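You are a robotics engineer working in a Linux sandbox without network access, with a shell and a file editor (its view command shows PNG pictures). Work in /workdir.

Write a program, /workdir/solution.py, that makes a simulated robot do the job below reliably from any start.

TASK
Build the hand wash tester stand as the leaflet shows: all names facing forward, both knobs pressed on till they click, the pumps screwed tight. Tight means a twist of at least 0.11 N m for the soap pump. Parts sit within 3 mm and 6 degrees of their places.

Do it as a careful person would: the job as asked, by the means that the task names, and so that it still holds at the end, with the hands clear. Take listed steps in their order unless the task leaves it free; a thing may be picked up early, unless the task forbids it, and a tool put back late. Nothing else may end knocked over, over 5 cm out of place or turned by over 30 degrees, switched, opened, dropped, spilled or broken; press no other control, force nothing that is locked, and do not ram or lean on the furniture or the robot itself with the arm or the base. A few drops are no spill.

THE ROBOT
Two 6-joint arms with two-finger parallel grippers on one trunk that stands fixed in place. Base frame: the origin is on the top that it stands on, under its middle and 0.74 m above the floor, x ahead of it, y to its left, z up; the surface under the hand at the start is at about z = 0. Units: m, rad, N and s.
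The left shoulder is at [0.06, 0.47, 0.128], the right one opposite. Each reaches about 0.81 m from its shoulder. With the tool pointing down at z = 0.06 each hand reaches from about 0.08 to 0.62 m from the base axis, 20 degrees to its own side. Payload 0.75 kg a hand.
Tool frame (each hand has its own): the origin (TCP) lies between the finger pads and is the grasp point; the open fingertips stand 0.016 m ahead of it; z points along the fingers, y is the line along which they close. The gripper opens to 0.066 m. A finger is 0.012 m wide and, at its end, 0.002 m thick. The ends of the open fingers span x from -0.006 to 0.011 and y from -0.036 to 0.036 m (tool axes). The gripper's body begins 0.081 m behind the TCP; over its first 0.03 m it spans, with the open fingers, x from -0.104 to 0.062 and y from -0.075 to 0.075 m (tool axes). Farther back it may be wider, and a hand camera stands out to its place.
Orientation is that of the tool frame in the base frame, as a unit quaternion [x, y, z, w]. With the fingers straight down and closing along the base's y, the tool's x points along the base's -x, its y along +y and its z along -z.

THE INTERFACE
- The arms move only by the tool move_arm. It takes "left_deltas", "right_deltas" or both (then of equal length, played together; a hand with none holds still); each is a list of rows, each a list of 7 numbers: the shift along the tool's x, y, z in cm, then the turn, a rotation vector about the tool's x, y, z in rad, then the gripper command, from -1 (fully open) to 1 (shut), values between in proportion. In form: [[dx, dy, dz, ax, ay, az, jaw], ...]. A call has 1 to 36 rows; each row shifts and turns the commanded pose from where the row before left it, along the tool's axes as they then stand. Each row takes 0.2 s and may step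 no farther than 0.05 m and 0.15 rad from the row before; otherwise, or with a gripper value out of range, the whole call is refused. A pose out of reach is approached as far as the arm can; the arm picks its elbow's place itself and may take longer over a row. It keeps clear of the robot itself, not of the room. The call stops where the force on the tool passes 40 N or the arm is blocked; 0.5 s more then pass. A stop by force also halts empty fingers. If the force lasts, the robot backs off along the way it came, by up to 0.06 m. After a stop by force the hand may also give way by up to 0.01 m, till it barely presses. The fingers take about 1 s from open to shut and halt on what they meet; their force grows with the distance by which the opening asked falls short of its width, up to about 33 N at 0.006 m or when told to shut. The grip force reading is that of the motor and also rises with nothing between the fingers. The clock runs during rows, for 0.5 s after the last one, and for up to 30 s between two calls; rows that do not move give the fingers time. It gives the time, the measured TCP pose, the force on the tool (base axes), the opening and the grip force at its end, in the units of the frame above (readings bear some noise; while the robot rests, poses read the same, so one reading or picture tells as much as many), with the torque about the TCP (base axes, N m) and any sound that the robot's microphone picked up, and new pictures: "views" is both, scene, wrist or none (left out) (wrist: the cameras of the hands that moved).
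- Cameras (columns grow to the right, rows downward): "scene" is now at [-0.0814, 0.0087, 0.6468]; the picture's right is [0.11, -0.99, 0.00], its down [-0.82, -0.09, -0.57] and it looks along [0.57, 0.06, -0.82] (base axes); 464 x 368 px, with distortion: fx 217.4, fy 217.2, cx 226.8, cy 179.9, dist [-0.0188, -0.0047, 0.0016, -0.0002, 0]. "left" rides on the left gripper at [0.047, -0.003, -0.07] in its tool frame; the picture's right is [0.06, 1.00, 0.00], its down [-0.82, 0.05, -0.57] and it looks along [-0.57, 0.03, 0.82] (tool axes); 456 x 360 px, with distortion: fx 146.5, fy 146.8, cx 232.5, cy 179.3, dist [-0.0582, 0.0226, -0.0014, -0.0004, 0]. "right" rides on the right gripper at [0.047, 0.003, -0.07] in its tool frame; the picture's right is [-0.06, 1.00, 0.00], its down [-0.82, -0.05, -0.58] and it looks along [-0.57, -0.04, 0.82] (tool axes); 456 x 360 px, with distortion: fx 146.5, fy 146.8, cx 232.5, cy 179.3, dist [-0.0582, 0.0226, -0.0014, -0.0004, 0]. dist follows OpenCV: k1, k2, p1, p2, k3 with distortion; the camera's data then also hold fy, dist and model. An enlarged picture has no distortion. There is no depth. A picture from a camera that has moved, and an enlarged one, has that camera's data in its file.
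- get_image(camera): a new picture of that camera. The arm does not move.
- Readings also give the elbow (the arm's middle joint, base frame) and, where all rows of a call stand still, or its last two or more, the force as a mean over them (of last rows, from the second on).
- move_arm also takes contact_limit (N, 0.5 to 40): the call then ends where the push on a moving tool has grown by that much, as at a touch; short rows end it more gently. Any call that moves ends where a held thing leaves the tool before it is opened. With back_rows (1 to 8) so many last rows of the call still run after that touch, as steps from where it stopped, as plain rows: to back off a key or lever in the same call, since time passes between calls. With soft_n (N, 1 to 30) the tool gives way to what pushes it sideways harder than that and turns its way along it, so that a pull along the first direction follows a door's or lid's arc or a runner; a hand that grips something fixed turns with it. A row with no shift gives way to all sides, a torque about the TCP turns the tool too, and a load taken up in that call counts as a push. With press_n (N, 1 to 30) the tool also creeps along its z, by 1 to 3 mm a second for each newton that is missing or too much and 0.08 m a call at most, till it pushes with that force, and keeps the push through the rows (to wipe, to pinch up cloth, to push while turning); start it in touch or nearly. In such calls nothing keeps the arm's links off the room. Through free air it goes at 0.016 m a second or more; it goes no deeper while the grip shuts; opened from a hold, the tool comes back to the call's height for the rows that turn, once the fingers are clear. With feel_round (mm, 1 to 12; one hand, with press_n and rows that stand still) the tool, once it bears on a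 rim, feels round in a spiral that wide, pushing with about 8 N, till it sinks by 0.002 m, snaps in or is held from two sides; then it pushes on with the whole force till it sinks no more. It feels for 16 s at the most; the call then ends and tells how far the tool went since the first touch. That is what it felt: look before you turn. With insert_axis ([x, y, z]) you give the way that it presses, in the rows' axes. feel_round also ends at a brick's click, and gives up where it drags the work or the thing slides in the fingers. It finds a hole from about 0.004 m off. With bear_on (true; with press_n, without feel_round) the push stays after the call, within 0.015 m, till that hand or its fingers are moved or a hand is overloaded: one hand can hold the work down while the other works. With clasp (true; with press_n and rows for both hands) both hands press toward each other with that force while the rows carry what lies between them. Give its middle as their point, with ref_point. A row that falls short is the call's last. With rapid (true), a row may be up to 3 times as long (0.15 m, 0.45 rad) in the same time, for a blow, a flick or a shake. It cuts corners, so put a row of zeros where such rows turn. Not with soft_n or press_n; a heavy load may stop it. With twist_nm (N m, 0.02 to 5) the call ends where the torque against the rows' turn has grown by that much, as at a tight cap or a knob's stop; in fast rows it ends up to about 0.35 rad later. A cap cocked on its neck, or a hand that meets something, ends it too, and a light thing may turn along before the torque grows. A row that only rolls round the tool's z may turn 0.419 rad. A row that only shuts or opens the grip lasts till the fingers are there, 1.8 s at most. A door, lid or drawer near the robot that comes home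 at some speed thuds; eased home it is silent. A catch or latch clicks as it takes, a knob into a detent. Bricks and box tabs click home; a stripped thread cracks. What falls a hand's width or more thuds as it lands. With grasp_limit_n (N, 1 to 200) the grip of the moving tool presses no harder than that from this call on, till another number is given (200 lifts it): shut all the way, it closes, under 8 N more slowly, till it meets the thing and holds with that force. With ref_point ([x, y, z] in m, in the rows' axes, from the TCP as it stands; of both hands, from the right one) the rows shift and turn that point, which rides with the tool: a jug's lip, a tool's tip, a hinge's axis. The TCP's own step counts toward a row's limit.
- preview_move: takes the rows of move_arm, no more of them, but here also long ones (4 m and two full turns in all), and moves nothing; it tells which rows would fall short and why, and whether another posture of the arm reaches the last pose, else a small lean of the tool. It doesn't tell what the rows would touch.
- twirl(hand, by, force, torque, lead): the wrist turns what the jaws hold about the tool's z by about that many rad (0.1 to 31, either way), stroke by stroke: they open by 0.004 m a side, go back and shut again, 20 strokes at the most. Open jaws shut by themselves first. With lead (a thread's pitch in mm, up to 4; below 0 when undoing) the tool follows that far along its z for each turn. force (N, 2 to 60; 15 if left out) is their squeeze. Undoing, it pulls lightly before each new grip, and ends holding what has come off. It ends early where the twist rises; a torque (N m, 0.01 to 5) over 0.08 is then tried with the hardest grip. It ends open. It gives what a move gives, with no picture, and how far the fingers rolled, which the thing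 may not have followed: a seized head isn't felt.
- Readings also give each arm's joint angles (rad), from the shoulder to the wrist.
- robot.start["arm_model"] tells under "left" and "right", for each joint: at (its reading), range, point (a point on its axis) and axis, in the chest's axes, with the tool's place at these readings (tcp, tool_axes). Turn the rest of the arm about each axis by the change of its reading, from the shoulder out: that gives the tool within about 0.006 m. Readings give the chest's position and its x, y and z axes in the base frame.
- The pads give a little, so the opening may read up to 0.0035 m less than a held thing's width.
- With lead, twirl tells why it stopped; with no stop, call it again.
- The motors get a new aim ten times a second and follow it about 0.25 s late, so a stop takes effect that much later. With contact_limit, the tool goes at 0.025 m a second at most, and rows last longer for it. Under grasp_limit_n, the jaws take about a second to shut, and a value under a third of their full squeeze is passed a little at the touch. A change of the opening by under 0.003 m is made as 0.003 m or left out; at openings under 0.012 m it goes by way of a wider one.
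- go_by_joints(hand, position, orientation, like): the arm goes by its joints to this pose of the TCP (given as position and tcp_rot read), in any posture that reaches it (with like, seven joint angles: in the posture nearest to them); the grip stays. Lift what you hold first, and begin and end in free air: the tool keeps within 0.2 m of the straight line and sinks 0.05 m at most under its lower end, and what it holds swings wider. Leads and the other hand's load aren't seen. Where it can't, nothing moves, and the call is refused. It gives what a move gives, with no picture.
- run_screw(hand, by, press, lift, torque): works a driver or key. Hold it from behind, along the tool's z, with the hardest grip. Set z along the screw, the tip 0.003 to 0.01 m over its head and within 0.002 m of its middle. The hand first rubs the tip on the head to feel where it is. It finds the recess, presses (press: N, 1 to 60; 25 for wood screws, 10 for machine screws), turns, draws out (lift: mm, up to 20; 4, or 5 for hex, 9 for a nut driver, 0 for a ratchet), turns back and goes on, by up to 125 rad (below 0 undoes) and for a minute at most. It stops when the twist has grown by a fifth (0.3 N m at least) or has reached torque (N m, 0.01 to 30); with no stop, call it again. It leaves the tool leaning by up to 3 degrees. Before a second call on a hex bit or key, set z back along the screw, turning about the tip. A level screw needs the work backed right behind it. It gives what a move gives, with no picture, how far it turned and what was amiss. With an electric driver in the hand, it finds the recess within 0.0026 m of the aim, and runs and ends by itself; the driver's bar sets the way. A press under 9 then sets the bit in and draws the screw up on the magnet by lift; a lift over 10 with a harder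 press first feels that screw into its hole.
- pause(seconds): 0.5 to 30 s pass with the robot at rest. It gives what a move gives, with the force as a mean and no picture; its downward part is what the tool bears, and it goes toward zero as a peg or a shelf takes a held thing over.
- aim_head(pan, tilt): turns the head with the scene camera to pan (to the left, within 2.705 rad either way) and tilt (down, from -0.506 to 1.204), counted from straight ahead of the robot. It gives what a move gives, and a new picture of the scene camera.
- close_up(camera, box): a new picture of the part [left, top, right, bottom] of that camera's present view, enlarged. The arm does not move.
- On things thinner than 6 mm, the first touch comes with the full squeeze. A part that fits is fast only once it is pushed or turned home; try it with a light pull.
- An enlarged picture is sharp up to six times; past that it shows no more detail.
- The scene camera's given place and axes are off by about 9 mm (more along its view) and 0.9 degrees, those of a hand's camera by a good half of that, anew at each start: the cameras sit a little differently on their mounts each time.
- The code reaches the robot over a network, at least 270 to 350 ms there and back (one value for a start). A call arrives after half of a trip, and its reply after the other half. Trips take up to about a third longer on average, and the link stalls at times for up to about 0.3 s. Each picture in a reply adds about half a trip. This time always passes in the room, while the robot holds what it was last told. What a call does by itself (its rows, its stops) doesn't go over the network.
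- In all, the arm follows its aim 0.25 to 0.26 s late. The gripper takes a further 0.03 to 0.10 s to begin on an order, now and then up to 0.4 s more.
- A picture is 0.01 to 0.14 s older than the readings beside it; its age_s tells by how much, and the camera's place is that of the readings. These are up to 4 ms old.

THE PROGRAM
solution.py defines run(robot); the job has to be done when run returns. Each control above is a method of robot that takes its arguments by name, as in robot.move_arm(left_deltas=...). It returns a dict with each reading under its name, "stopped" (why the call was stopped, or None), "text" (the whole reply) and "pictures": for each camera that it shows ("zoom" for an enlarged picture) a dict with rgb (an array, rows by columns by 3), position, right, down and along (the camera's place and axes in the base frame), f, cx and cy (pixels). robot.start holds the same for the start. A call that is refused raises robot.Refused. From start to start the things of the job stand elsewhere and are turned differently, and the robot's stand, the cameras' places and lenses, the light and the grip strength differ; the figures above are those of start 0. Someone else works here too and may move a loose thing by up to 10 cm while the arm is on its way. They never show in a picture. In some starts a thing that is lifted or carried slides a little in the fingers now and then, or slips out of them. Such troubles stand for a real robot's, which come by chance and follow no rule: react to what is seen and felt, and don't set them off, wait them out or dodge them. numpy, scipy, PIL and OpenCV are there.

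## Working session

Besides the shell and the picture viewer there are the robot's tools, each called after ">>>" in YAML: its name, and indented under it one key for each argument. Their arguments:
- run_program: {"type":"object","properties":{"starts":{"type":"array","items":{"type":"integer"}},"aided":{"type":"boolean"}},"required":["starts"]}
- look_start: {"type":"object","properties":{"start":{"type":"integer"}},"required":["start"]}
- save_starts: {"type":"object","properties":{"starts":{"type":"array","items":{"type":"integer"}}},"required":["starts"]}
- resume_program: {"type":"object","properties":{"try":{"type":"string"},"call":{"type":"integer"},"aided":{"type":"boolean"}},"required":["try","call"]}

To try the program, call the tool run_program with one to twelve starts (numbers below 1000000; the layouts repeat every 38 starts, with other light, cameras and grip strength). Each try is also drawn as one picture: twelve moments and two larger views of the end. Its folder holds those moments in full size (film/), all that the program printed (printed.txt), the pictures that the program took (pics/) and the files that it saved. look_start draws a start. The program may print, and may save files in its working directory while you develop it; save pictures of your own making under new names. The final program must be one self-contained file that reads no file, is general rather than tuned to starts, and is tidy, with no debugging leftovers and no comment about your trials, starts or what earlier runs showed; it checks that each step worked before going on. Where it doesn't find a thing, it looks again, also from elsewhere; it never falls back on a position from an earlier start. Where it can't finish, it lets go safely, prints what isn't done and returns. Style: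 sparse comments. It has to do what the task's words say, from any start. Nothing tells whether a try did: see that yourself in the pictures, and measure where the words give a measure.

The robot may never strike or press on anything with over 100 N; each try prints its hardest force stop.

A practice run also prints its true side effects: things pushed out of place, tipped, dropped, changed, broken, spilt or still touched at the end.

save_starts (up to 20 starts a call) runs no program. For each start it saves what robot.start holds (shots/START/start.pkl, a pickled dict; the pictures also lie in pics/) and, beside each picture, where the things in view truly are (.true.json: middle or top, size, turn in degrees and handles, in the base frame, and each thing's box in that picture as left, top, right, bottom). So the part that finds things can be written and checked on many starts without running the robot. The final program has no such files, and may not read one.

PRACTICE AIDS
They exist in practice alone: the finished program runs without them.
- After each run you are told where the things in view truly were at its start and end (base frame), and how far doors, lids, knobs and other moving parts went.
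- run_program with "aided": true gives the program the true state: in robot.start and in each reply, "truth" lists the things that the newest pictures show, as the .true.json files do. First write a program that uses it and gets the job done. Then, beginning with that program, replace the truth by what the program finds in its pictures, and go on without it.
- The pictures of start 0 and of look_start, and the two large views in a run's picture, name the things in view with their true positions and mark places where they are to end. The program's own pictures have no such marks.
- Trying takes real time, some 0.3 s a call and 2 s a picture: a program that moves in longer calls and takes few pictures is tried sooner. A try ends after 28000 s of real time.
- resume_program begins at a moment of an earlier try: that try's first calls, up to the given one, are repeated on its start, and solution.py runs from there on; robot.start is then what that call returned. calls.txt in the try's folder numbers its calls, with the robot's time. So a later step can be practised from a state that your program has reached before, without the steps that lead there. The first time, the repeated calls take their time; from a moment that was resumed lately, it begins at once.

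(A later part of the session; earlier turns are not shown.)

```bash
cd /workdir; cat src/30_arm.py src/35_things.py
```

```text
# ---------------------------------------------------------------- arms

UPPER, FORE, HAND = np.array([0.06, 0, 0.3]), 0.3, 0.1998
JOINT_LOW = np.array([-2.0, -1.2, 0.4, -2.9, 0.25, -2.97])
JOINT_HIGH = np.array([2.0, 1.17, 2.85, 2.9, 2.12, 2.97])
FRICTION = np.array([6.3, 11, 8.5, 2, 2.5, 6.5]) * 1e-3
OPEN = 0.066


def beads(a, b, r0, r1, n):
    return np.column_stack([np.linspace(a, b, n), np.linspace(r0, r1, n)]) * MM


FINGER_BALLS = np.vstack([beads((x0, 1, 15), (x1, 4.5, 3), 1.5, 4, 4) for x0, x1 in ((0, -2), (8, 8))]
                         + [beads((x0, 6.5, -4), (x1, 17, -52), 5.5, 15, 6) for x0, x1 in ((-3, -15), (8, 16))])
HAND_BALLS = np.vstack([beads((x, -58, -94), (x, 58, -94), 17, 17, 8) for x in (-12, 12)]
                       + [beads((-19, y, -86), (19, y, -86), 8, 8, 3) for y in (-69, 69)]
                       + [beads((55, 0, -85), (40, 0, -88), 20, 16, 2), beads((0, 0, -120), (0, 0, -200), 40, 48, 3),
                          beads((-50, 0, -128), (-105, 0, -122), 30, 38, 3)])
UPPER_BALLS = np.vstack([beads((0, 0, 150), (0, 0, 300), 24, 24, 4), beads((60, 0, 300), (60, 0, 300), 55, 55, 1)])
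FORE_BALLS = beads((0, 0, 60), (0, 0, 250), 38, 42, 4)


def place_balls(M, balls):
    centres = carry(M, balls[:, :3])
    return np.concatenate([centres, np.broadcast_to(balls[:, 3:], centres.shape[:-1] + (1,))], -1)


def hand_balls(opening):
    finger = FINGER_BALLS + [0, opening / 2, 0, 0]
    return np.vstack([finger, finger * [1, -1, 1, 1], HAND_BALLS])


class Link:
    """The connection to the robot, with its latest readings."""

    def __init__(self, robot):
        self.robot, self.state = robot, robot.start

    def call(self, name, **arguments):
        try:
            reply = getattr(self.robot, name)(**arguments)
        except self.robot.Refused as refusal:
            raise Failed(f"{name} was refused: {refusal}")
        if "left_position" in reply:
            self.state = reply
        return reply


class Camera:
    def __init__(self, link, name):
        self.link, self.name = link, name
        self.wide = View(link.robot.start["pictures"][name])
        self.error = np.eye(4)

    def eye(self):
        return self.wide.given @ self.error

    def locate(self, view):
        view.pose = view.given @ self.error
        return view

    def shoot(self, points=None, margin=8):
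        """A picture, enlarged so that it just holds the given points."""
        if points is None:
            return self.locate(View(self.link.call("get_image", camera=self.name)["pictures"][self.name]))
        size = self.wide.size
        local = carry(inv(self.eye()), points)
        uv = np.clip(local[:, :2] / np.maximum(local[:, 2:], 0.005) * self.wide.focal + self.wide.centre, 0, size)
        low, high = uv.min(0) - margin, uv.max(0) + margin
        half = size * np.clip(max((high - low) / size), 1 / 6, 0.98) / 2
        middle = np.clip((low + high) / 2, half, size - half)
        box = np.round([*(middle - half), *(middle + half)]).astype(int).tolist()
        return self.locate(View(self.link.call("close_up", camera=self.name, box=box)["pictures"]["zoom"]))


class Arm(Camera):
    """One arm and its camera. Joint angles and poses are the true ones, as far as calibration knows them."""

    def __init__(self, link, name):
        super().__init__(link, name)
        self.side = 1 if name == "left" else -1
        self.shoulder = np.array([0.06, 0.47 * self.side, 0.128])
        self.zero = np.zeros(6)
        self.mount = self.nominal_mount = inv(self.read_pose()) @ self.wide.given
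        self.aim = None
        self.jaw = OPEN
        self.bias = np.zeros(6)
        self.held = self.grasp = self.pick = self.origin = None

    def reading(self, key):
        return self.link.state[f"{self.name}_{key}"]

    def read_pose(self):
        return frame(Rotation.from_quat(self.reading("tcp_rot")).as_matrix(), self.reading("position"))

    @property
    def q(self):
        return self.solve(self.read_pose()) + self.zero

    @property
    def pose(self):
        return self.tool(self.q)

    @property
    def opening(self):
        return self.reading("grip_width")

    def links(self, q):
        q = np.moveaxis(q, -1, 0)
        upper = shift(self.shoulder) @ spin(Z, q[0]) @ spin(Y, q[1])
        fore = upper @ shift(UPPER) @ spin(Y, q[2])
        return upper, fore, fore @ shift(FORE * Z) @ spin(Z, q[3]) @ spin(Y, q[4]) @ spin(Z, q[5]) @ shift(HAND * Z)

    def tool(self, q):
        return self.links(q)[2]

    def solve(self, M):
        wrist = M[..., :3, 3] - HAND * M[..., :3, 2] - self.shoulder
        a, crank, d = norm(UPPER), np.arctan2(UPPER[0], UPPER[2]), norm(wrist, axis=-1)
        lean = between(wrist, Z) - np.arccos(np.clip((a * a + d * d - FORE ** 2) / (2 * a * d), -1, 1))
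        bend = np.pi - np.arccos(np.clip((a * a + FORE ** 2 - d * d) / (2 * a * FORE), -1, 1))
        N = spin(Y, -lean - bend) @ spin(Z, -heading(wrist)) @ M
        return np.stack([heading(wrist), lean - crank, bend + crank, np.arctan2(N[..., 1, 2], N[..., 0, 2]),
                         np.arccos(np.clip(N[..., 2, 2], -1, 1)), np.arctan2(N[..., 2, 1], -N[..., 2, 0])], -1)

    @staticmethod
    def leeway(q):
        return np.minimum(q - JOINT_LOW, JOINT_HIGH - q).min(-1)

    def balls(self, q, opening):
        upper, fore, tool = self.links(q)
        return np.concatenate([place_balls(tool, hand_balls(opening)), place_balls(upper, UPPER_BALLS),
                               place_balls(fore, FORE_BALLS)], -2)

    def sag(self, q):
        """How far the weight of the arm turns the shoulder and the elbow past their commands."""
        upper, fore, tool = self.links(q)
        masses = [(0.8, carry(upper, [0.02, 0, 0.2])), (0.73, carry(fore, 0.185 * Z)), (0.66, carry(tool, -0.1 * Z))]
        sag = np.zeros(6)
        for joint, link in ((1, upper), (2, fore)):
            moment = sum(np.cross(at - link[:3, 3], -9.81 * mass * Z) for mass, at in masses[joint - 1:])
            sag[joint] = 0.003 * moment @ link[:3, 1]
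        return sag

    def eye(self):
        return self.pose @ self.mount

    def locate(self, view):
        view.q = self.solve(view.given @ inv(self.nominal_mount)) + self.zero
        view.tool = self.tool(view.q)
        view.pose = view.tool @ self.mount
        view.fingers = [(solid, inv(self.mount) @ shift(side * self.opening / 2 * Y))
                        for side, finger in FINGERS.items() for solid in finger.solids]
        return view

    def take_over(self):
        """Commands the present pose anew, so that the commanded pose is known."""
        self.aim = self.tool(self.q - self.zero - self.sag(self.q))
        self.link.call("go_by_joints", hand=self.name, position=self.aim[:3, 3].tolist(),
                       orientation=Rotation.from_matrix(self.aim[:3, :3]).as_quat().tolist(),
                       like=self.reading("joint angles"))

    def send(self, aims, **options):
        """Plays commanded poses. A stop is a failure, unless the hand is pressing."""
        rows, last = [], self.aim
        for aim in aims:
            step = inv(last) @ aim
            n = int(max(norm(step[:3, 3]) / 0.049, norm(rotvec(step[:3, :3])) / 0.149)) + 1
            for i in range(n):
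                part = rotvec(step[:3, :3]) / n
                move = turn(-i * part) @ step[:3, 3] / n
                last = last @ frame(turn(part), move)
                rows.append(([*np.round([*move * 100, *part], 7).tolist(), float(1 - 2 * self.jaw / OPEN)], last))
        for first in range(0, len(rows), 36):
            chunk = rows[first:first + 36]
            reply = self.link.call("move_arm", **{f"{self.name}_deltas": [row for row, _ in chunk]}, **options)
            self.aim = chunk[-1][1]
            if reply["stopped"]:
                self.aim = self.read_pose()
                if "press_n" not in options:
                    raise Failed(reply["stopped"])
                break
        return reply

    def command(self, q):
        return q - self.zero - self.sag(q) + self.bias

    def follow(self, path, dwell=1, **options):
        """Moves through joint angles, leading each joint by its sag and its friction."""
        last, aims, way = self.q, [], np.zeros(6)
        for q in path:
            way = np.clip(way + (q - last) / 0.002, -1, 1)
            aims.append(self.tool(self.command(q) + way * FRICTION))
            last = q
        return self.send(aims + aims[-1:] * dwell + [self.tool(self.command(last))], **options)

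    def straight(self, start, goal, step):
        """Joint angles along a straight way of the tool."""
        twist = offset(start, goal, start[:3, 3])
        n = int(max(norm(twist[:3]) / step, norm(twist[3:]) / 0.1)) + 1
        path = self.solve(nudge(start, np.outer(np.arange(1, n + 1) / n, twist), start[:3, 3]))
        jump = np.abs(np.diff(np.vstack([self.solve(start), path]), axis=0)).max()
        if self.leeway(path).min() < min(self.leeway(self.solve(start)), 0) - 0.06 or jump > 1:
            raise Failed(f"the {self.name} hand can't go straight there")
        return path

    def glide(self, *goals, step=0.012, start=None, **options):
        stops = [self.pose if start is None else start, *goals]
        return self.follow(np.vstack([self.straight(a, b, step) for a, b in zip(stops, goals)]), **options)

    def learn(self, goal):
        """Takes up what the last free move missed its goal by."""
        self.bias = np.clip(self.bias + 0.8 * (self.solve(goal) - self.q), -0.025, 0.025)

    def press(self, force, rows=3, roll=0.0, **options):
        """Pushes straight down while the wrist rolls, then lets the push go."""
        aims = self.aim @ spin(Z, np.linspace(0, roll, rows + 1)[1:])
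        reply = self.send(aims, press_n=force, insert_axis=(-self.pose[2, :3]).tolist(), **options)
        self.take_over()
        return reply

    def grip(self, opening, **options):
        self.jaw = np.clip(opening, 0, OPEN)
        return self.send([self.aim] * 3, **options)


# ---------------------------------------------------------------- the things of the job

class Kind:
    """A sort of thing. Sizes are in mm.

    grain: size of the features that it is found by; sides: how often it repeats in a turn (0: round);
    tilts: the angles that it can rest at; faces: the turns that change nothing but the place of its name;
    name_zone: half width, y, lower and upper end of the name.
    """

    def __init__(self, name, shape, tone, grain, sides, tilts=(0,), faces=(np.eye(4),), name_zone=None):
        self.name, self.shape, self.tone, self.grain, self.sides = name, shape, tone, grain, sides
        self.faces, self.name_zone = np.array(faces), name_zone
        self.middle = (shape.corners.min(0) + shape.corners.max(0)) / 2
        self.radius = norm(shape.corners - self.middle, axis=1).max()
        self.rests = [self.resting(spin(X, tilt * DEG)) for tilt in tilts]

    def resting(self, attitude):
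        return shift(-np.append(carry(attitude, self.middle)[:2], carry(attitude, self.shape.corners)[:, 2].min())) @ attitude

    def handled(self, height, depth, widths, standoff, entry, hover, balls):
        """Held at `height`, `depth` ahead of the TCP. It sinks `entry` into its place, coming from `hover` above."""
        self.hold, self.standoff, self.entry, self.hover = height * MM * Z, standoff * MM, entry * MM, hover * MM
        self.balls = balls
        lean, side = (a.ravel() for a in np.meshgrid(circle(36), circle(4 if self.sides else 16)))
        self.grasps = shift(np.array([3.5, 0, depth]) * MM) @ spin(Y, np.pi + lean) @ spin(Z, side) @ shift(-self.hold)
        self.widths = np.where(np.abs(np.sin(side)) > 0.7, *widths) * MM
        return self


def cage(half_x, half_y, z0, z1, r, n):
    return np.vstack([beads((x, y, z0), (x, y, z1), r, r, n) for x in (-half_x, half_x) for y in {-half_y, half_y}])


BASE = Kind("base", base_shape(), "wood", 6, 1)
HOLDER = Kind("pump holder", holder_shape(), "wood", 6, 4)
LEAFLET = Kind("leaflet", leaflet_shape(), "white", 15, 1)
BAR_REST = Kind("bar rest", rest_shape(), "wood", 4, 2)
BAR = Kind("bar", bar_shape(), "metal", 4, 2, faces=spin(Z, circle(2))).handled(
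    3.5, 10, (300, 40), 55, 17, 40, np.vstack([beads((-144, y, 3.5), (144, y, 3.5), 8, 8, 20) for y in (-13, 13)]))
BAR.rests.insert(0, shift(REST_TOP * MM * Z))
BOTTLE = Kind("bottle", bottle_shape(), None, 5, 4, (0, 90), spin(Z, circle(4)), (13, -21, 38, 62)).handled(
    56, 5, (42, 42), 75, 20, 45, np.vstack([cage(12, 12, 11, 60, 13, 5), beads((0, 0, 83), (0, 0, 83), 14, 14, 1)]))
TILE = Kind("tile", tile_shape(), None, 3, 2, (0, 90),
            [flip @ half for flip in (np.eye(4), shift(0.03 * Z) @ spin(Y, np.pi)) for half in spin(Z, circle(2))],
            (11, -6, 15, 22)).handled(24, 9, (44, 12), 50, 12, 35, np.vstack([cage(x, 0, 6, 24, 8, 3) for x in (5, 16)]))
KNOB = Kind("knob", knob_shape(), "black", 3, 0, (0, 90, 180)).handled(
    10, 10, (20, 20), 50, 12, 35, beads((0, 0, 9), (0, 0, 9), 13, 13, 1))
PUMP = Kind("pump", pump_shape(), "white", 3, 0, (100, 86)).handled(
    8.5, 8, (30, 30), 60, 5, 85, np.vstack([beads((0, 0, -63), (0, 0, -8), 4, 7, 8), beads((0, 0, 8), (0, 0, 33), 17, 26, 2)]))


class Thing:
    def __init__(self, kind, colour=None, seat=None):
        self.kind, self.tone, self.name = kind, colour or kind.tone, f"{colour} {kind.name}" if colour else kind.name
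        self.seat = seat
        self.pose = self.nozzle = None
        self.rest, self.crooked = kind.rests[0], False
        self.placed = self.done = self.sought = False
        self.failures = 0
        self.evidence = np.zeros(len(kind.faces))

    @property
    def shape(self):
        return self.kind.shape if self.nozzle is None else pump_shape(self.nozzle)

    @property
    def middle(self):
        return carry(self.pose, self.kind.middle)

    @property
    def corners(self):
        return carry(self.pose, self.shape.corners)

    @property
    def front_known(self):
        return not self.kind.name_zone or np.diff(np.sort(self.evidence))[-1] >= 1

    def settled(self):
        """Its pose, put back exactly on what it rests on."""
        return self.pose if self.crooked else shift(self.middle * [1, 1, 0]) @ frame(
            levelled(self.pose @ inv(self.rest))[:3, :3]) @ self.rest


def seat(x, y, z):
    return shift(np.array([x, y, z]) * MM)


def make_things():
    return ([Thing(kind) for kind in (BASE, LEAFLET, HOLDER, BAR_REST)] + [Thing(BAR, seat=seat(0, ROW_Y, BAR_Z))]
            + [Thing(BOTTLE, colour, seat(x, ROW_Y, POCKET_FLOOR)) for colour, x in zip(COLOURS, POCKET_X)]
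            + [Thing(TILE, colour, seat(x, SLOT_Y, SLOT_FLOOR)) for colour, x in zip(COLOURS, POCKET_X)]
            + [Thing(KNOB) for _ in POST_X] + [Thing(PUMP) for _ in POCKET_X])
```

```bash
cd /workdir; cat src/40_room.py src/50_calibration.py
```

```text
# ---------------------------------------------------------------- keeping clear

WALL_Y, WALL_X, CRUISE = 0.572, 0.745, 0.12
FIXTURES = [
    Shape(9).drum(52, 0, 45).solids[0],
    block((-0.03, -0.03, 0), (0.03, 0.03, 0.8)),
    block((-0.16, -0.07, 0.55), (0.03, 0.07, 0.8)),
    *[Shape(9).drum(105, 0, 80, at=(60, y)).solids[0] for y in (-470, 470)],
    block((0.17, -1.0, 0), (0.52, -0.462, 0.05)),
    block((0.5, -1.0, 0), (0.75, -0.6, 0.3)),
]
UNSEEN = [block((0, -0.45, 0), (0.7, 0.5, 0.11)),
          Solid([(x, y, z) for y in (-0.3, 0.33) for x, z in ((0.49, 0), (0.64, 0.28), (0.75, 0.28), (0.75, 0))])]
TABLE = np.array([(0.02, -0.47), (0.68, 0.52)])


def clearance(balls, obstacles, cap=0.05, floor=True):
    """The least gap, for each set of balls, to the table, the walls and the obstacles."""
    centres, radii = balls[..., :3], balls[..., 3]
    gaps = np.minimum(WALL_Y - centres[..., 1], WALL_X - centres[..., 0])
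    gaps = np.minimum((np.minimum(gaps, centres[..., 2] + 0.003) if floor else gaps) - radii, cap)
    for solid, pose in obstacles:
        corners = carry(pose, solid.corners)
        low, high = corners.min(0), corners.max(0)
        near = centres[..., 2] < high[2] + radii + cap
        for axis in (0, 1):
            near &= np.abs(centres[..., axis] - (low[axis] + high[axis]) / 2) < (high[axis] - low[axis]) / 2 + radii + cap
        if near.any():
            gaps[near] = np.minimum(gaps[near], solid.gap(carry(inv(pose), centres[near])) - radii[near])
    return gaps.min(-1)


def ramp(arm, a, b, pace=1.0):
    """Evenly spaced joint angles from a to b, one for each row of a move."""
    probe = arm.tool(np.linspace(a, b, 9))
    length = norm(np.diff(probe[:, :3, 3], axis=0), axis=1).max() * 8
    angle = norm(rotvec((inv(probe[:-1]) @ probe[1:])[:, :3, :3]), axis=1).max() * 8
    n = int(max(length / 0.04, angle / 0.135, np.abs(b - a).max() / 0.18) / pace) + 1
    return np.linspace(a, b, n + 1)[1:]


class Room:
    """The robot, the things on its table, and free ways between them."""

    def __init__(self, robot):
        self.link = Link(robot)
        self.head = Camera(self.link, "scene")
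        self.arms = [Arm(self.link, "left"), Arm(self.link, "right")]
        self.things, self.unseen = make_things(), UNSEEN
        self.base, self.picture = self.things[0], None

    def all(self, kind):
        return [thing for thing in self.things if thing.kind is kind]

    def other(self, arm):
        return self.arms[arm is self.arms[0]]

    def put_base(self, pose):
        self.base.pose = pose
        for thing in self.things:
            if thing.placed:
                thing.pose = None if pose is None else pose @ thing.seat

    def screens(self, *ignored):
        return [(solid, thing.pose) for thing in self.things if thing.pose is not None and thing not in ignored
                for solid in thing.shape.solids]

    def obstacles(self, *ignored):
        return [(solid, np.eye(4)) for solid in FIXTURES + self.unseen] + self.screens(*ignored)

    @staticmethod
    def moving_balls(arm, path):
        balls = arm.balls(path, max(arm.opening, arm.jaw))
        if arm.held:
            balls = np.concatenate([balls, place_balls(arm.tool(path) @ arm.grasp, arm.held.kind.balls)], -2)
        return balls

    def transit_gap(self, arm, path):
        balls, other = self.moving_balls(arm, path), self.other(arm)
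        theirs = other.balls(other.q, other.opening)[::2]
        apart = norm(balls[:, ::2, None, :3] - theirs[:, :3], axis=-1) - balls[:, ::2, None, 3] - theirs[:, 3]
        return np.minimum(clearance(balls, self.obstacles(arm.held)), apart.min((1, 2)) - 0.02)

    def route(self, arm, goal, margin):
        start = arm.q
        ends = np.minimum(self.transit_gap(arm, np.array([start, goal])) - 0.003, margin)

        def free(a, b):
            path = ramp(arm, a, b, 0.35)
            along = [np.abs(path - end).max(1) for end in (start, goal)]
            needed = np.minimum(np.minimum(ends[0] + 0.04 * along[0], ends[1] + 0.04 * along[1]), margin)
            return np.all(self.transit_gap(arm, path) >= needed)

        def raised(q):
            lifts = [shift(h * Z + back * unit(arm.shoulder - arm.tool(q)[:3, 3]) * [1, 1, 0])
                     for h, back in ((0.04, 0), (0.08, 0.01), (0.13, 0.04), (0.18, 0.08))]
            ups = arm.solve(np.array(lifts) @ arm.tool(q))
            return [up for up in ups if arm.leeway(up) > 0 and np.abs(up - q).max() < 1.5 and free(q, up)]

        def detour(q):
            height = self.moving_balls(arm, q)[:, 2].min()
            return height + 3 * far * max(CRUISE - height, 0)

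        far = norm((arm.tool(start) - arm.tool(goal))[:2, 3]) > 0.06
        firsts, lasts = [start] + raised(start), [goal] + raised(goal)
        for first, last in sorted(itertools.product(firsts, lasts), key=lambda pair: sum(map(detour, pair))):
            if free(first, last):
                return [first, last, goal]
        rng = np.random.default_rng(0)
        for width in np.linspace(0.1, 0.8, 250):
            first, last = firsts[rng.integers(len(firsts))], lasts[rng.integers(len(lasts))]
            via = first + (last - first) * rng.uniform(0, 1, 6) + rng.normal(0, width, 6) * [0.5, 0.5, 0.7, 1, 1, 1]
            if arm.leeway(via) > 0 and free(first, via) and free(via, last):
                return [first, via, last, goal]
        raise Failed(f"no free way for the {arm.name} arm")

    def travel(self, arm, pose, margin=0.02):
        stops = [arm.q] + self.route(arm, arm.solve(pose), margin)
        path = np.vstack([ramp(arm, a, b) for a, b in zip(stops, stops[1:]) if (a != b).any()] + stops[-1:])[:-1]
        if len(path) > 2:
            path = np.vstack([path[:-1], path[-1] + np.outer([0.4, 0.1, 0], path[-2] - path[-1])])
        arm.follow(path)

    def park(self, *arms):
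        for arm in arms or self.arms:
            pose = shift((0.36, 0.43 * arm.side, 0.29)) @ spin(Y, np.pi)
            if np.abs(arm.q - arm.solve(pose)).max() > 0.15:
                self.travel(arm, pose)


# ---------------------------------------------------------------- calibration

def whitener(covariance, floor):
    return np.linalg.cholesky(inv(covariance + np.diag(np.repeat(floor, 3) ** 2))).T


def finger_sights(view, opening, mount):
    view.fingers = []
    return [Sight(view, shape, "black", Guess(shift(side * opening / 2 * Y)), mount) for side, shape in FINGERS.items()]


def find_mount(arm, views):
    """Where the camera sits on the hand, from the open fingers in its pictures."""
    mount = Guess(arm.nominal_mount, (6, 6, 6, 0.5, 0.5, 0.5))
    sights = [sight for view in views for sight in finger_sights(view, arm.opening, mount)]
    best, width = np.zeros((1, 6)), 1.2
    rng = np.random.default_rng(0)
    for blur in (6, 4, 2.5, 1.5):
        tries = best[rng.integers(len(best), size=500)] + rng.normal(0, width, (500, 6)) * [1, 1, 1, 0, 0, 0]
        score = sum(s.contrast(s.varied(s.points, mount, tries), blur) for s in sights[:6] if s.choose())
        best, width = tries[np.argsort(-score)[:6]], width * 0.4
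        mount.u = best[0]
    fit(sights)
    return mount


def viewpoints(target, distances, count, tilt=1.1, seed=0):
    """Random tool poses whose camera has the target in clear view, beside the fingers."""
    rng = np.random.default_rng(seed)
    lean, roll = rng.uniform(-np.pi, np.pi, (2, count))
    poses = spin(Z, lean) @ spin(Y, np.pi - rng.uniform(0, tilt, count)) @ spin(Z, roll)
    ahead = np.outer(rng.uniform(*distances, count), unit(np.array([-0.12, 0, 1]))) + [0.047, 0, -0.07]
    return shift(target) @ poses @ shift(-ahead)


def calibration_poses(room, arm, target, count):
    poses = viewpoints(target, (0.22, 0.42), 4000)
    q = arm.solve(poses)
    q = q[(arm.leeway(q) > 0.2) & (poses[:, 2, 3] > 0.19) & (np.abs(q[:, 3]) < 1.6)]
    q = q[room.transit_gap(arm, q) > 0.04]
    chosen = [arm.q]
    for _ in range(count):
        apart = norm((q[:, None] - np.array(chosen)) * [2, 2, 1.5, 1, 1.5, 0.5], axis=2).min(1)
        chosen.append(q[np.argmax(apart)])
    return arm.tool(np.array(sorted(chosen[1:], key=lambda q: q[3] + q[5])))


def adjust(room, base, records, mounts):
    """Solves for the joints' zeros, the cameras' places and the base's pose. Returns each record's misfit."""
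    per_arm = np.concatenate([np.array([1, 1, 1, 3, 3, 5]) * DEG, np.repeat([6 * MM, 0.5 * DEG], 3)])
    spread = np.concatenate([per_arm, per_arm, np.array([6, 6, 10]) * MM, np.full(3, 0.7 * DEG),
                             np.array([20, 20, 0.2]) * MM, np.array([0.05, 0.05, 3]) * DEG])
    start = base.pose

    def apply(u):
        x = (u * spread).reshape(-1, 6)
        for arm, zero, twist in zip(room.arms, x[0:4:2], x[1:4:2]):
            arm.zero, arm.mount = zero, nudge(arm.nominal_mount, twist, arm.nominal_mount[:3, 3])
        room.head.error = nudge(np.eye(4), x[4], np.zeros(3))
        base.pose = nudge(start, x[5], start[:3, 3])

    def misfits(u):
        apply(u)
        rows = [weight @ offset(seen.pose, then @ inv(base.pose) @ camera.locate(view).pose, seen.pivot)
                for camera, view, then, seen, weight in records]
        rows += [whitener(seen.covariance, (0.4 * MM, 0.1 * DEG)) @ offset(seen.pose, arm.mount, seen.pivot)
                 for arm, seen in mounts.items()]
        return np.concatenate(rows + [u])

    result = least_squares(misfits, least_squares(misfits, np.zeros(36), max_nfev=6).x, loss="soft_l1", f_scale=2, max_nfev=12)
    return norm(misfits(result.x)[:6 * len(records)].reshape(-1, 6), axis=1)


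def base_record(room, base, camera, view, spread):
    """Measures a camera's pose against the base."""
    rough = Guess(view.pose, spread)
    sight = Sight(view, base.shape, "wood", Guess(base.pose), rough, room.screens(base))
    sight.seek(rough, 6, 3000)
    fit([sight], (5, 3))
    sight.camera = seen = Guess(rough.pose, (30, 30, 30, 10, 10, 10), base.pose[:3, 3])
    fit([sight])
    if sight.share < 0.75 or sight.count < 80:
        return []
    return [(camera, view, base.pose, seen, whitener(0.2 * seen.covariance, (0.25 * MM, 0.08 * DEG)))]


def calibrate(room, base):
    """Looks at the base from many sides and fits the arms' errors. False if the pictures don't agree."""
    corners = carry(base.pose, base.shape.corners)
    records, mounts = base_record(room, base, room.head, room.head.shoot(corners), (3, 3, 3, 0.2, 0.2, 0.2)), {}
    for arm in room.arms:
        views, nominal = [], []
        for pose in calibration_poses(room, arm, base.pose[:3, 3], 9):
            room.travel(arm, pose, 0.035)
            views.append(arm.shoot())
            nominal.append(offset(arm.nominal_mount, inv(arm.read_pose()) @ views[-1].given, np.zeros(3)))
        room.park(arm)
        arm.nominal_mount = nudge(arm.nominal_mount, np.mean(nominal, 0), np.zeros(3))
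        mounts[arm] = find_mount(arm, views)
        arm.mount = mounts[arm].pose
        for view in views:
            records += base_record(room, base, arm, arm.locate(view), (10, 10, 10, 3, 3, 4))
    good = [record for record, misfit in zip(records, adjust(room, base, records, mounts)) if misfit < 7]
    if min(sum(record[0] is arm for record in good) for arm in room.arms) < 7:
        return False
    misfit = adjust(room, base, good, mounts)
    note("calibrated", len(records), misfit.round(1), [(a.zero / DEG, offset(a.nominal_mount, a.mount, a.mount[:3, 3]) / U6) for a in room.arms])
    return True
```

```bash
cd /workdir; cat src/60_search.py
```

```text
# ---------------------------------------------------------------- finding things

def table_grid(step):
    axes = [np.linspace(low, high, 2 * int((high - low) / step) + 3)[1::2] for low, high in TABLE.T]
    return np.array([(x, y, 0) for x in axes[0] for y in axes[1]])


def sweep(view, thing, rest, centre, radius):
    """For each turn of a thing that rests near `centre`, its best (score, pose) by its outline."""
    kind, eye = thing.kind, view.pose[:3, 3]
    cell, level = kind.grain / 2 * MM, carry(rest, kind.middle)[2]

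    def flat(points):
        xy = eye + (points - eye) * (level - eye[2]) / np.minimum(points[:, 2:] - eye[2], -0.05) - centre
        return (xy[:, 0] + 1j * xy[:, 1]) / cell

    def channels(z, polar=1.0, plain=1.0):
        doubled = z * z / (np.abs(z) + 1e-9)
        return np.stack([polar * z.real, polar * z.imag, plain * doubled.real, plain * doubled.imag], -1).astype(np.float32)

    sides = kind.sides if abs(rest[2, 2]) > 0.9 else 1
    reach = norm(carry(rest, kind.shape.corners)[:, :2], axis=1).max()
    yaws = circle(int(2 * np.pi * reach / cell / 4 / sides) + 1) / sides if sides else np.zeros(1)
    outlines = []
    for pose in shift(centre) @ spin(Z, yaws) @ rest:
        index, points, out, outline = kind.shape.seen_from(carry(inv(pose), eye))
        at, ahead, outside = (flat(carry(pose, (points + MM * d)[outline])) for d in (0, kind.shape.along[index], out))
        normal = 1j * (ahead - at) / (np.abs(ahead - at) + 1e-9)
        outlines.append((pose, at, normal * np.sign((normal.conj() * (outside - at)).real)))
    half, slack = int(max(np.abs(at).max() for _, at, _ in outlines)) + 2, int(radius / cell) + 1
    x, y = np.mgrid[-half - slack:half + slack + 1, -half - slack:half + slack + 1] * cell
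    uv = view.project(centre + np.stack([x, y, 0 * x + level], -1))
    image = sample(view.tone(thing.tone), uv)
    fall = -ndimage.gaussian_filter(image, 1.3, (1, 0)) - 1j * ndimage.gaussian_filter(image, 1.3, (0, 1))
    plain = (1 + REVERSED.get(thing.tone, -1)) / 2
    field = channels(fall / (np.abs(fall) + 0.06 - 0.04 * plain) * view.inside(uv), 1 - plain, plain)
    found = []
    for pose, at, normal in outlines:
        template = np.zeros((2 * half + 1, 2 * half + 1, 4), np.float32)
        np.add.at(template, (np.rint(at.real).astype(int) + half, np.rint(at.imag).astype(int) + half), channels(normal))
        _, score, _, (j, i) = cv2.minMaxLoc(cv2.matchTemplate(field, template, cv2.TM_CCORR))
        found.append((score / len(at), shift(cell * np.array([i - slack, j - slack, 0])) @ pose))
    return found


def candidates(room, views, thing):
    """Where the thing might be: (score, pose, rest, view)."""
    kind, holder, known = thing.kind, room.all(HOLDER)[0], views[0].maps
    if (kind, thing.tone) not in known:
        places, found = [], known.setdefault((kind, thing.tone), [])
        for rest in kind.rests:
            height = np.ptp(carry(rest, kind.shape.points)[:, 2])
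            radius = np.clip(1.6 * kind.grain * MM * views[0].pose[2, 3] / height, 0.025, 0.1)
            places += [(rest, centre, radius) for centre in table_grid(2 * radius)]
        if kind is PUMP and holder.pose is not None:
            places.append((shift(HOLDER_TOP * MM * Z), holder.middle * [1, 1, 0], 0.055))
        spread = np.random.default_rng(0).uniform(-1.1, 1.1, (1, 1500, 3)) * [1, 1, 0]
        for rest, centre, radius in places:
            patch = centre + carry(rest, kind.middle) + spread * radius
            left = np.ones(patch.shape[:2], bool)
            for view in sorted(views, key=lambda view: -view.inside(view.project(patch), 10).sum()):
                uv = view.project(patch)
                likely = left & view.inside(uv) & ((sample(view.tone(thing.tone), uv) > 0.5) | (thing.tone in REVERSED))
                left &= ~view.inside(uv, 10)
                if likely.any() and between(centre - view.pose[:3, 3], -Z) < 1.05:
                    found += [(score + 0.08 * (rest is kind.rests[0]), pose, rest, view)
                              for score, pose in sweep(view, thing, rest, centre, radius) if score > 0.17]
    return known[kind, thing.tone]


def lumps(kind, pose):
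    """Points well inside a thing."""
    return carry(pose, np.vstack([(s.centre + s.corners[::len(s.corners) // 8]) / 2 for s in kind.shape.solids]))


def sight_of(room, thing, view, slack):
    """Fits a resting thing that may be `slack` mm off. The sight's `quality` tells how well it fits."""
    kind, pose = thing.kind, thing.settled()
    middle = carry(pose, kind.middle)
    turning = slack * MM / kind.radius / DEG * bool(kind.sides or abs(pose[2, 2]) < 0.9)
    tipping = (5, 5) if thing.crooked else (4 if kind is PUMP else 0.4, 0.4)
    guess = Guess(pose, (slack, slack, 1 + 0.3 * tipping[0], *tipping, turning), middle, levelled(pose)[:3, :3])
    sight = Sight(view, thing.shape, thing.tone, guess, screens=room.screens(thing, *room.all(BAR_REST)))
    sight.seek(guess, kind.grain, 800)
    fit([sight])
    sight.quality = sight.share * min(sight.cover / 0.5, sight.count / 20, 1)
    inner = lumps(kind, np.eye(4))[:8]
    inner = inner[sight.shows(inner)]
    if thing.tone not in REVERSED:
        sight.quality *= min(np.sum(sample(sight.tone, sight.pixels(inner)[None])) / len(inner) / 0.4, 1) if len(inner) else 0
    return sight


def read_name(thing, sight):
    """Adds to the evidence on which face bears the name: print is rough, a blank face is smooth."""
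    half, y, low, high = thing.kind.name_zone
    z, x = np.mgrid[low:high:0.5, -half:half:0.5]
    for k, face in enumerate(thing.kind.faces):
        points = carry(face, np.stack([x, 0 * x + y, z], -1) * MM)
        pose, uv = sight.thing.pose @ face, sight.pixels(points)
        facing = -unit(sight.camera.pose[:3, 3] - carry(sight.thing.pose, points.mean((0, 1)))) @ pose[:3, 1]
        sharpness = abs(np.linalg.det([uv[0, 2] - uv[0, 0], uv[2, 0] - uv[0, 0]])) / norm(uv[2, 0] - uv[0, 0])
        if facing > 0.25 and sharpness > 0.6 and sight.shows(points[::3, ::3].reshape(-1, 3)).all():
            shade = sample(sight.view.rgb.mean(2), uv)
            strokes = ndimage.gaussian_filter(shade, (2.5, 1)) - ndimage.gaussian_filter(shade, (2.5, 3.5))
            rough = np.percentile(np.abs(strokes), 80) / shade.mean() + 1e-6
            LOG.append(("face", thing.name, pose, facing, sharpness, rough, shade))  # note(
            thing.evidence[k] += np.clip(2 * np.log(rough / 0.034), -1, 1.5) * min(2.5 * facing * sharpness, 2)


def find_nozzle(thing, sight):
    scores = {}
    for angle in circle(36):
        trial = Sight(sight.view, pump_shape(angle), "white", sight.thing, sight.camera, sight.screens)
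        if carry(sight.thing.pose, trial.shape.solids[-1].corners)[:, 2].min() > -0.004 and trial.choose():
            scores[angle] = (trial.contrast(trial.uv[None], max(0.8 * np.median(trial.scale), 0.8))[0] - 0.3) * trial.outline.sum()
    thing.nozzle = max(scores, key=scores.get, default=None)


def measure(room, thing, view, slack=3, needed=0.55):
    """Updates a thing from a view, if it is about where it was."""
    sight = sight_of(room, thing, view, slack)
    note("measure", thing.name, sight.quality, sight.cover, offset(thing.pose, sight.thing.pose, thing.middle) / U6, show=[sight])
    if sight.quality < needed:
        return False
    thing.pose = sight.thing.pose
    if thing.kind.name_zone:
        read_name(thing, sight)
    if thing.kind is PUMP:
        find_nozzle(thing, sight)
    return True


def spot(room, thing, camera, views):
    """Finds a thing in views from where the camera now is, and confirms it in a close-up."""
    kind, others = thing.kind, room.screens(thing, *room.all(BAR_REST))
    solids = others + [(solid, np.eye(4)) for solid in FIXTURES]
    options = sorted(candidates(room, views, thing), key=lambda option: -option[0])
    tried, fits = [], []
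    for score, pose, rest, view in options:
        inner = lumps(kind, pose)
        if len(tried) >= 8 or any(norm(inner[:, None] - t, axis=2).min(1).max() < 0.3 * kind.radius for t in tried):
            continue
        if (any(solid.gap(carry(inv(at), inner[:8])).min() < 0 for solid, at in solids)
                or hidden(inner, view.pose[:3, 3], others).mean() > 0.7):
            continue
        tried.append(inner)
        trial = Thing(kind, thing.tone)
        trial.pose, trial.rest, trial.crooked = pose, rest, kind is PUMP and rest[2, 2] > 0.9
        sight = sight_of(room, trial, view, kind.grain)
        trial.pose = sight.thing.pose
        fits.append((sight.quality + score, sight.quality, trial))
    note("spot", thing.name, [(round(float(a - b), 2), round(float(b), 2)) for a, b, _ in fits])
    for _, quality, trial in sorted(fits, key=lambda f: -f[0])[:2]:
        thing.pose, thing.rest, thing.crooked, thing.nozzle = trial.pose, trial.rest, trial.crooked, None
        thing.evidence = -10.0 * ((trial.pose @ kind.faces)[:, 2, 2] < -0.5)
        if quality > 0.45 and measure(room, thing, camera.shoot(thing.corners), 2, 0.62):
            return True
    thing.pose = None
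    return False


def survey(room, things):
    """Looks for things all over the table with the scene camera."""
    room.park()
    xs, ys = ((0.02, 0.3), (0.28, 0.68)), ((-0.48, -0.14), (-0.17, 0.17), (0.14, 0.52))
    views = [room.head.shoot(np.array(list(itertools.product(x, y, (0, 0.05)))), 0) for x in xs for y in ys]
    for thing in things:
        spot(room, thing, room.head, views)
    LOG.append(("survey", views))  # note(


def best_viewpoint(room, target, distances, worth, seed=0):
    """The arm and the free pose from which its camera sees the target, by the worth of the camera's place."""
    poses, options = viewpoints(target, distances, 1500, seed=seed), []
    for arm in room.arms:
        q, eyes = arm.solve(poses), (poses @ arm.mount)[:, :3, 3]
        merit = np.where((arm.leeway(q) > 0.05) & (poses[:, 2, 3] > 0.1), worth(eyes), -9)
        merit -= 0.04 * np.abs(q - arm.q).max(1) + 0.2 * np.maximum(np.abs(q[:, 3]) - 1.2, 0)
        best = np.argsort(-merit)[:120]
        best = best[(merit[best] > -5) & (room.transit_gap(arm, q[best]) > 0.03)]
        options += [(merit[k], arm, poses[k]) for k in best[:1]]
    if not options:
        raise Failed("no hand can get a view of that place")
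    return max(options, key=lambda option: option[0])[1:]


def visit(room, arm, pose):
    room.park(room.other(arm))
    room.travel(arm, pose)


def explore(room, things, looks):
    """Searches with the hands' cameras, first where the scene camera can't see."""
    points = table_grid(0.02) + 0.01 * Z
    points = points[clearance(np.append(points, 0 * points[:, :1], 1)[:, None], room.obstacles(), floor=False) > 0.008]
    need = 0.03 + hidden(points, room.head.eye()[:3, 3], room.screens())
    need *= np.min([norm(points - arm.shoulder, axis=1) for arm in room.arms], 0) < 0.68
    close = norm(points[:, None] - points, axis=2) < 0.09
    for look in range(looks):
        missing = [thing for thing in things if thing.pose is None]
        if not missing:
            return
        zone = close[np.argmax(close @ need)]
        target = np.average(points[zone], 0, need[zone] + 1e-9)
        try:
            arm, pose = best_viewpoint(room, target, (0.25, 0.33), lambda eyes: unit(eyes - target)[:, 2], look)
            visit(room, arm, pose)
            view = arm.shoot(points[zone], 25)
            for thing in missing:
                spot(room, thing, arm, [view])
            need[view.inside(view.project(points), 20) & ~hidden(points, view.pose[:3, 3], room.screens())] *= 0.1
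        except Failed as failure:
            print(failure)
        need[zone] *= 0.4


def find_front(room, thing):
    """Looks at the faces that may bear the name."""
    for look in range(3):
        if thing.front_known:
            return
        faces = (thing.pose @ thing.kind.faces)[thing.evidence > thing.evidence.max() - 1]
        half, y, low, _ = np.array(thing.kind.name_zone) * MM

        def worth(eyes):
            clear = [~np.any([hidden(carry(face, [x, y, low]), eyes, room.screens(thing)) for x in (-half, half)], 0)
                     * np.clip(-4 * unit(eyes - carry(face, [0, y, low])) @ face[:3, 1] - 1.2, 0, 1) for face in faces]
            return np.minimum(np.sum(clear, 0), len(faces) - 1)

        arm, pose = best_viewpoint(room, thing.middle, (0.17, 0.4), worth, look)
        visit(room, arm, pose)
        if not measure(room, thing, arm.shoot(thing.corners)):
            raise Lost(thing)


def find_leaflet(room):
    guess = Guess(shift(0.52 * X), (15, 50, 0, 0, 0, 3))
    sight = Sight(room.head.shoot(), LEAFLET.shape, "white", guess)
    sight.reversed = -1
    sight.seek(guess, LEAFLET.grain, 3000)
    fit([sight], (8, 5))
    note("leaflet", sight.share, guess.pose[:3, 3] * 1000, show=[sight])
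    room.all(LEAFLET)[0].pose = guess.pose


def fit_stand(room, view, pose, slack=2.5, screens=()):
    """Fits the base with all that is on it: its pose, and how many edge samples were found and expected."""
    room.put_base(levelled(pose))
    guess = Guess(room.base.pose, (slack, slack, 1.2, 0.4, 0.4, slack / 3), room.base.middle)
    sights = [Sight(view, Shape(thing.shape.step).join(thing.shape, inv(guess.pose) @ thing.pose), thing.tone, guess,
                    screens=room.screens(thing) + list(screens))
              for thing in room.things if thing is room.base or thing.placed and thing.kind.sides]
    if slack > 3:
        sights[0].seek(guess, slack, 800)
    fit(sights, (4, 2.5, 1.5, 1))
    found, expected = sum(s.count for s in sights), sum(s.outline.sum() for s in sights)
    note("base", found / max(expected, 1), found, offset(pose, guess.pose, view.pose[:3, 3] * [1, 1, 0]) / U6, np.sqrt(np.diag(guess.covariance)) / U6, show=sights)
    room.put_base(pose)
    return guess.pose, found, expected


def see_base(room, view, screens=(), slack=2.5):
    """Updates the base's pose, if the view shows enough of it. False if it isn't there."""
    pose, found, expected = fit_stand(room, view, room.base.pose, slack, screens)
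    if found > max(0.55 * expected, 40):
        room.put_base(pose)
    return found > 0.55 * (expected - 50)


def find_base(room):
    room.put_base(None)
    view, tried, fits = room.head.shoot(), [], []
    for _, pose, _, _ in sorted(candidates(room, [view], room.base), key=lambda option: -option[0]):
        corners = carry(pose, BASE.shape.corners)
        if len(tried) < 8 and all(np.abs(corners - other).max() > 0.025 for other in tried):
            tried.append(corners)
            fits.append(fit_stand(room, view, pose, 6))
    for pose, _, _ in sorted(fits, key=lambda f: -f[1] / (f[2] + 20))[:2]:
        room.put_base(pose)
        if see_base(room, room.head.shoot(room.base.corners)):
            return room.put_base(levelled(room.base.pose))
    room.put_base(None)


def refresh(room, wanted):
    """Checks that the loose things are where they were, and looks for the ones that aren't."""
    room.park()
    before, room.picture = room.picture, room.head.shoot()
    if room.base.pose is None or not see_base(room, room.picture, slack=5):
        find_base(room)
    loose = [thing for thing in room.things if not thing.placed and thing.kind not in (BASE, LEAFLET, BAR_REST)]
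    for thing in loose if before else ():
        if thing.pose is None or hidden(thing.corners, room.head.eye()[:3, 3], room.screens(thing)).mean() > 0.6:
            continue
        uv = room.picture.project(thing.corners)
        patch = np.stack(np.meshgrid(*np.linspace(uv.min(0) - 2, uv.max(0) + 2, 30).T), -1)
        alike = np.corrcoef([sample(view.rgb, patch).ravel() for view in (before, room.picture)])[0, 1]
        if not alike > 0.9 and not measure(room, thing, room.head.shoot(thing.corners), 5, 0.5):
            thing.pose = None
    missing = [thing for thing in loose if thing.pose is None]
    if any(not thing.sought or thing in wanted for thing in missing):
        survey(room, missing)
        room.unseen = []
        explore(room, missing, 4)
    for thing in loose:
        thing.sought = thing.pose is None
```

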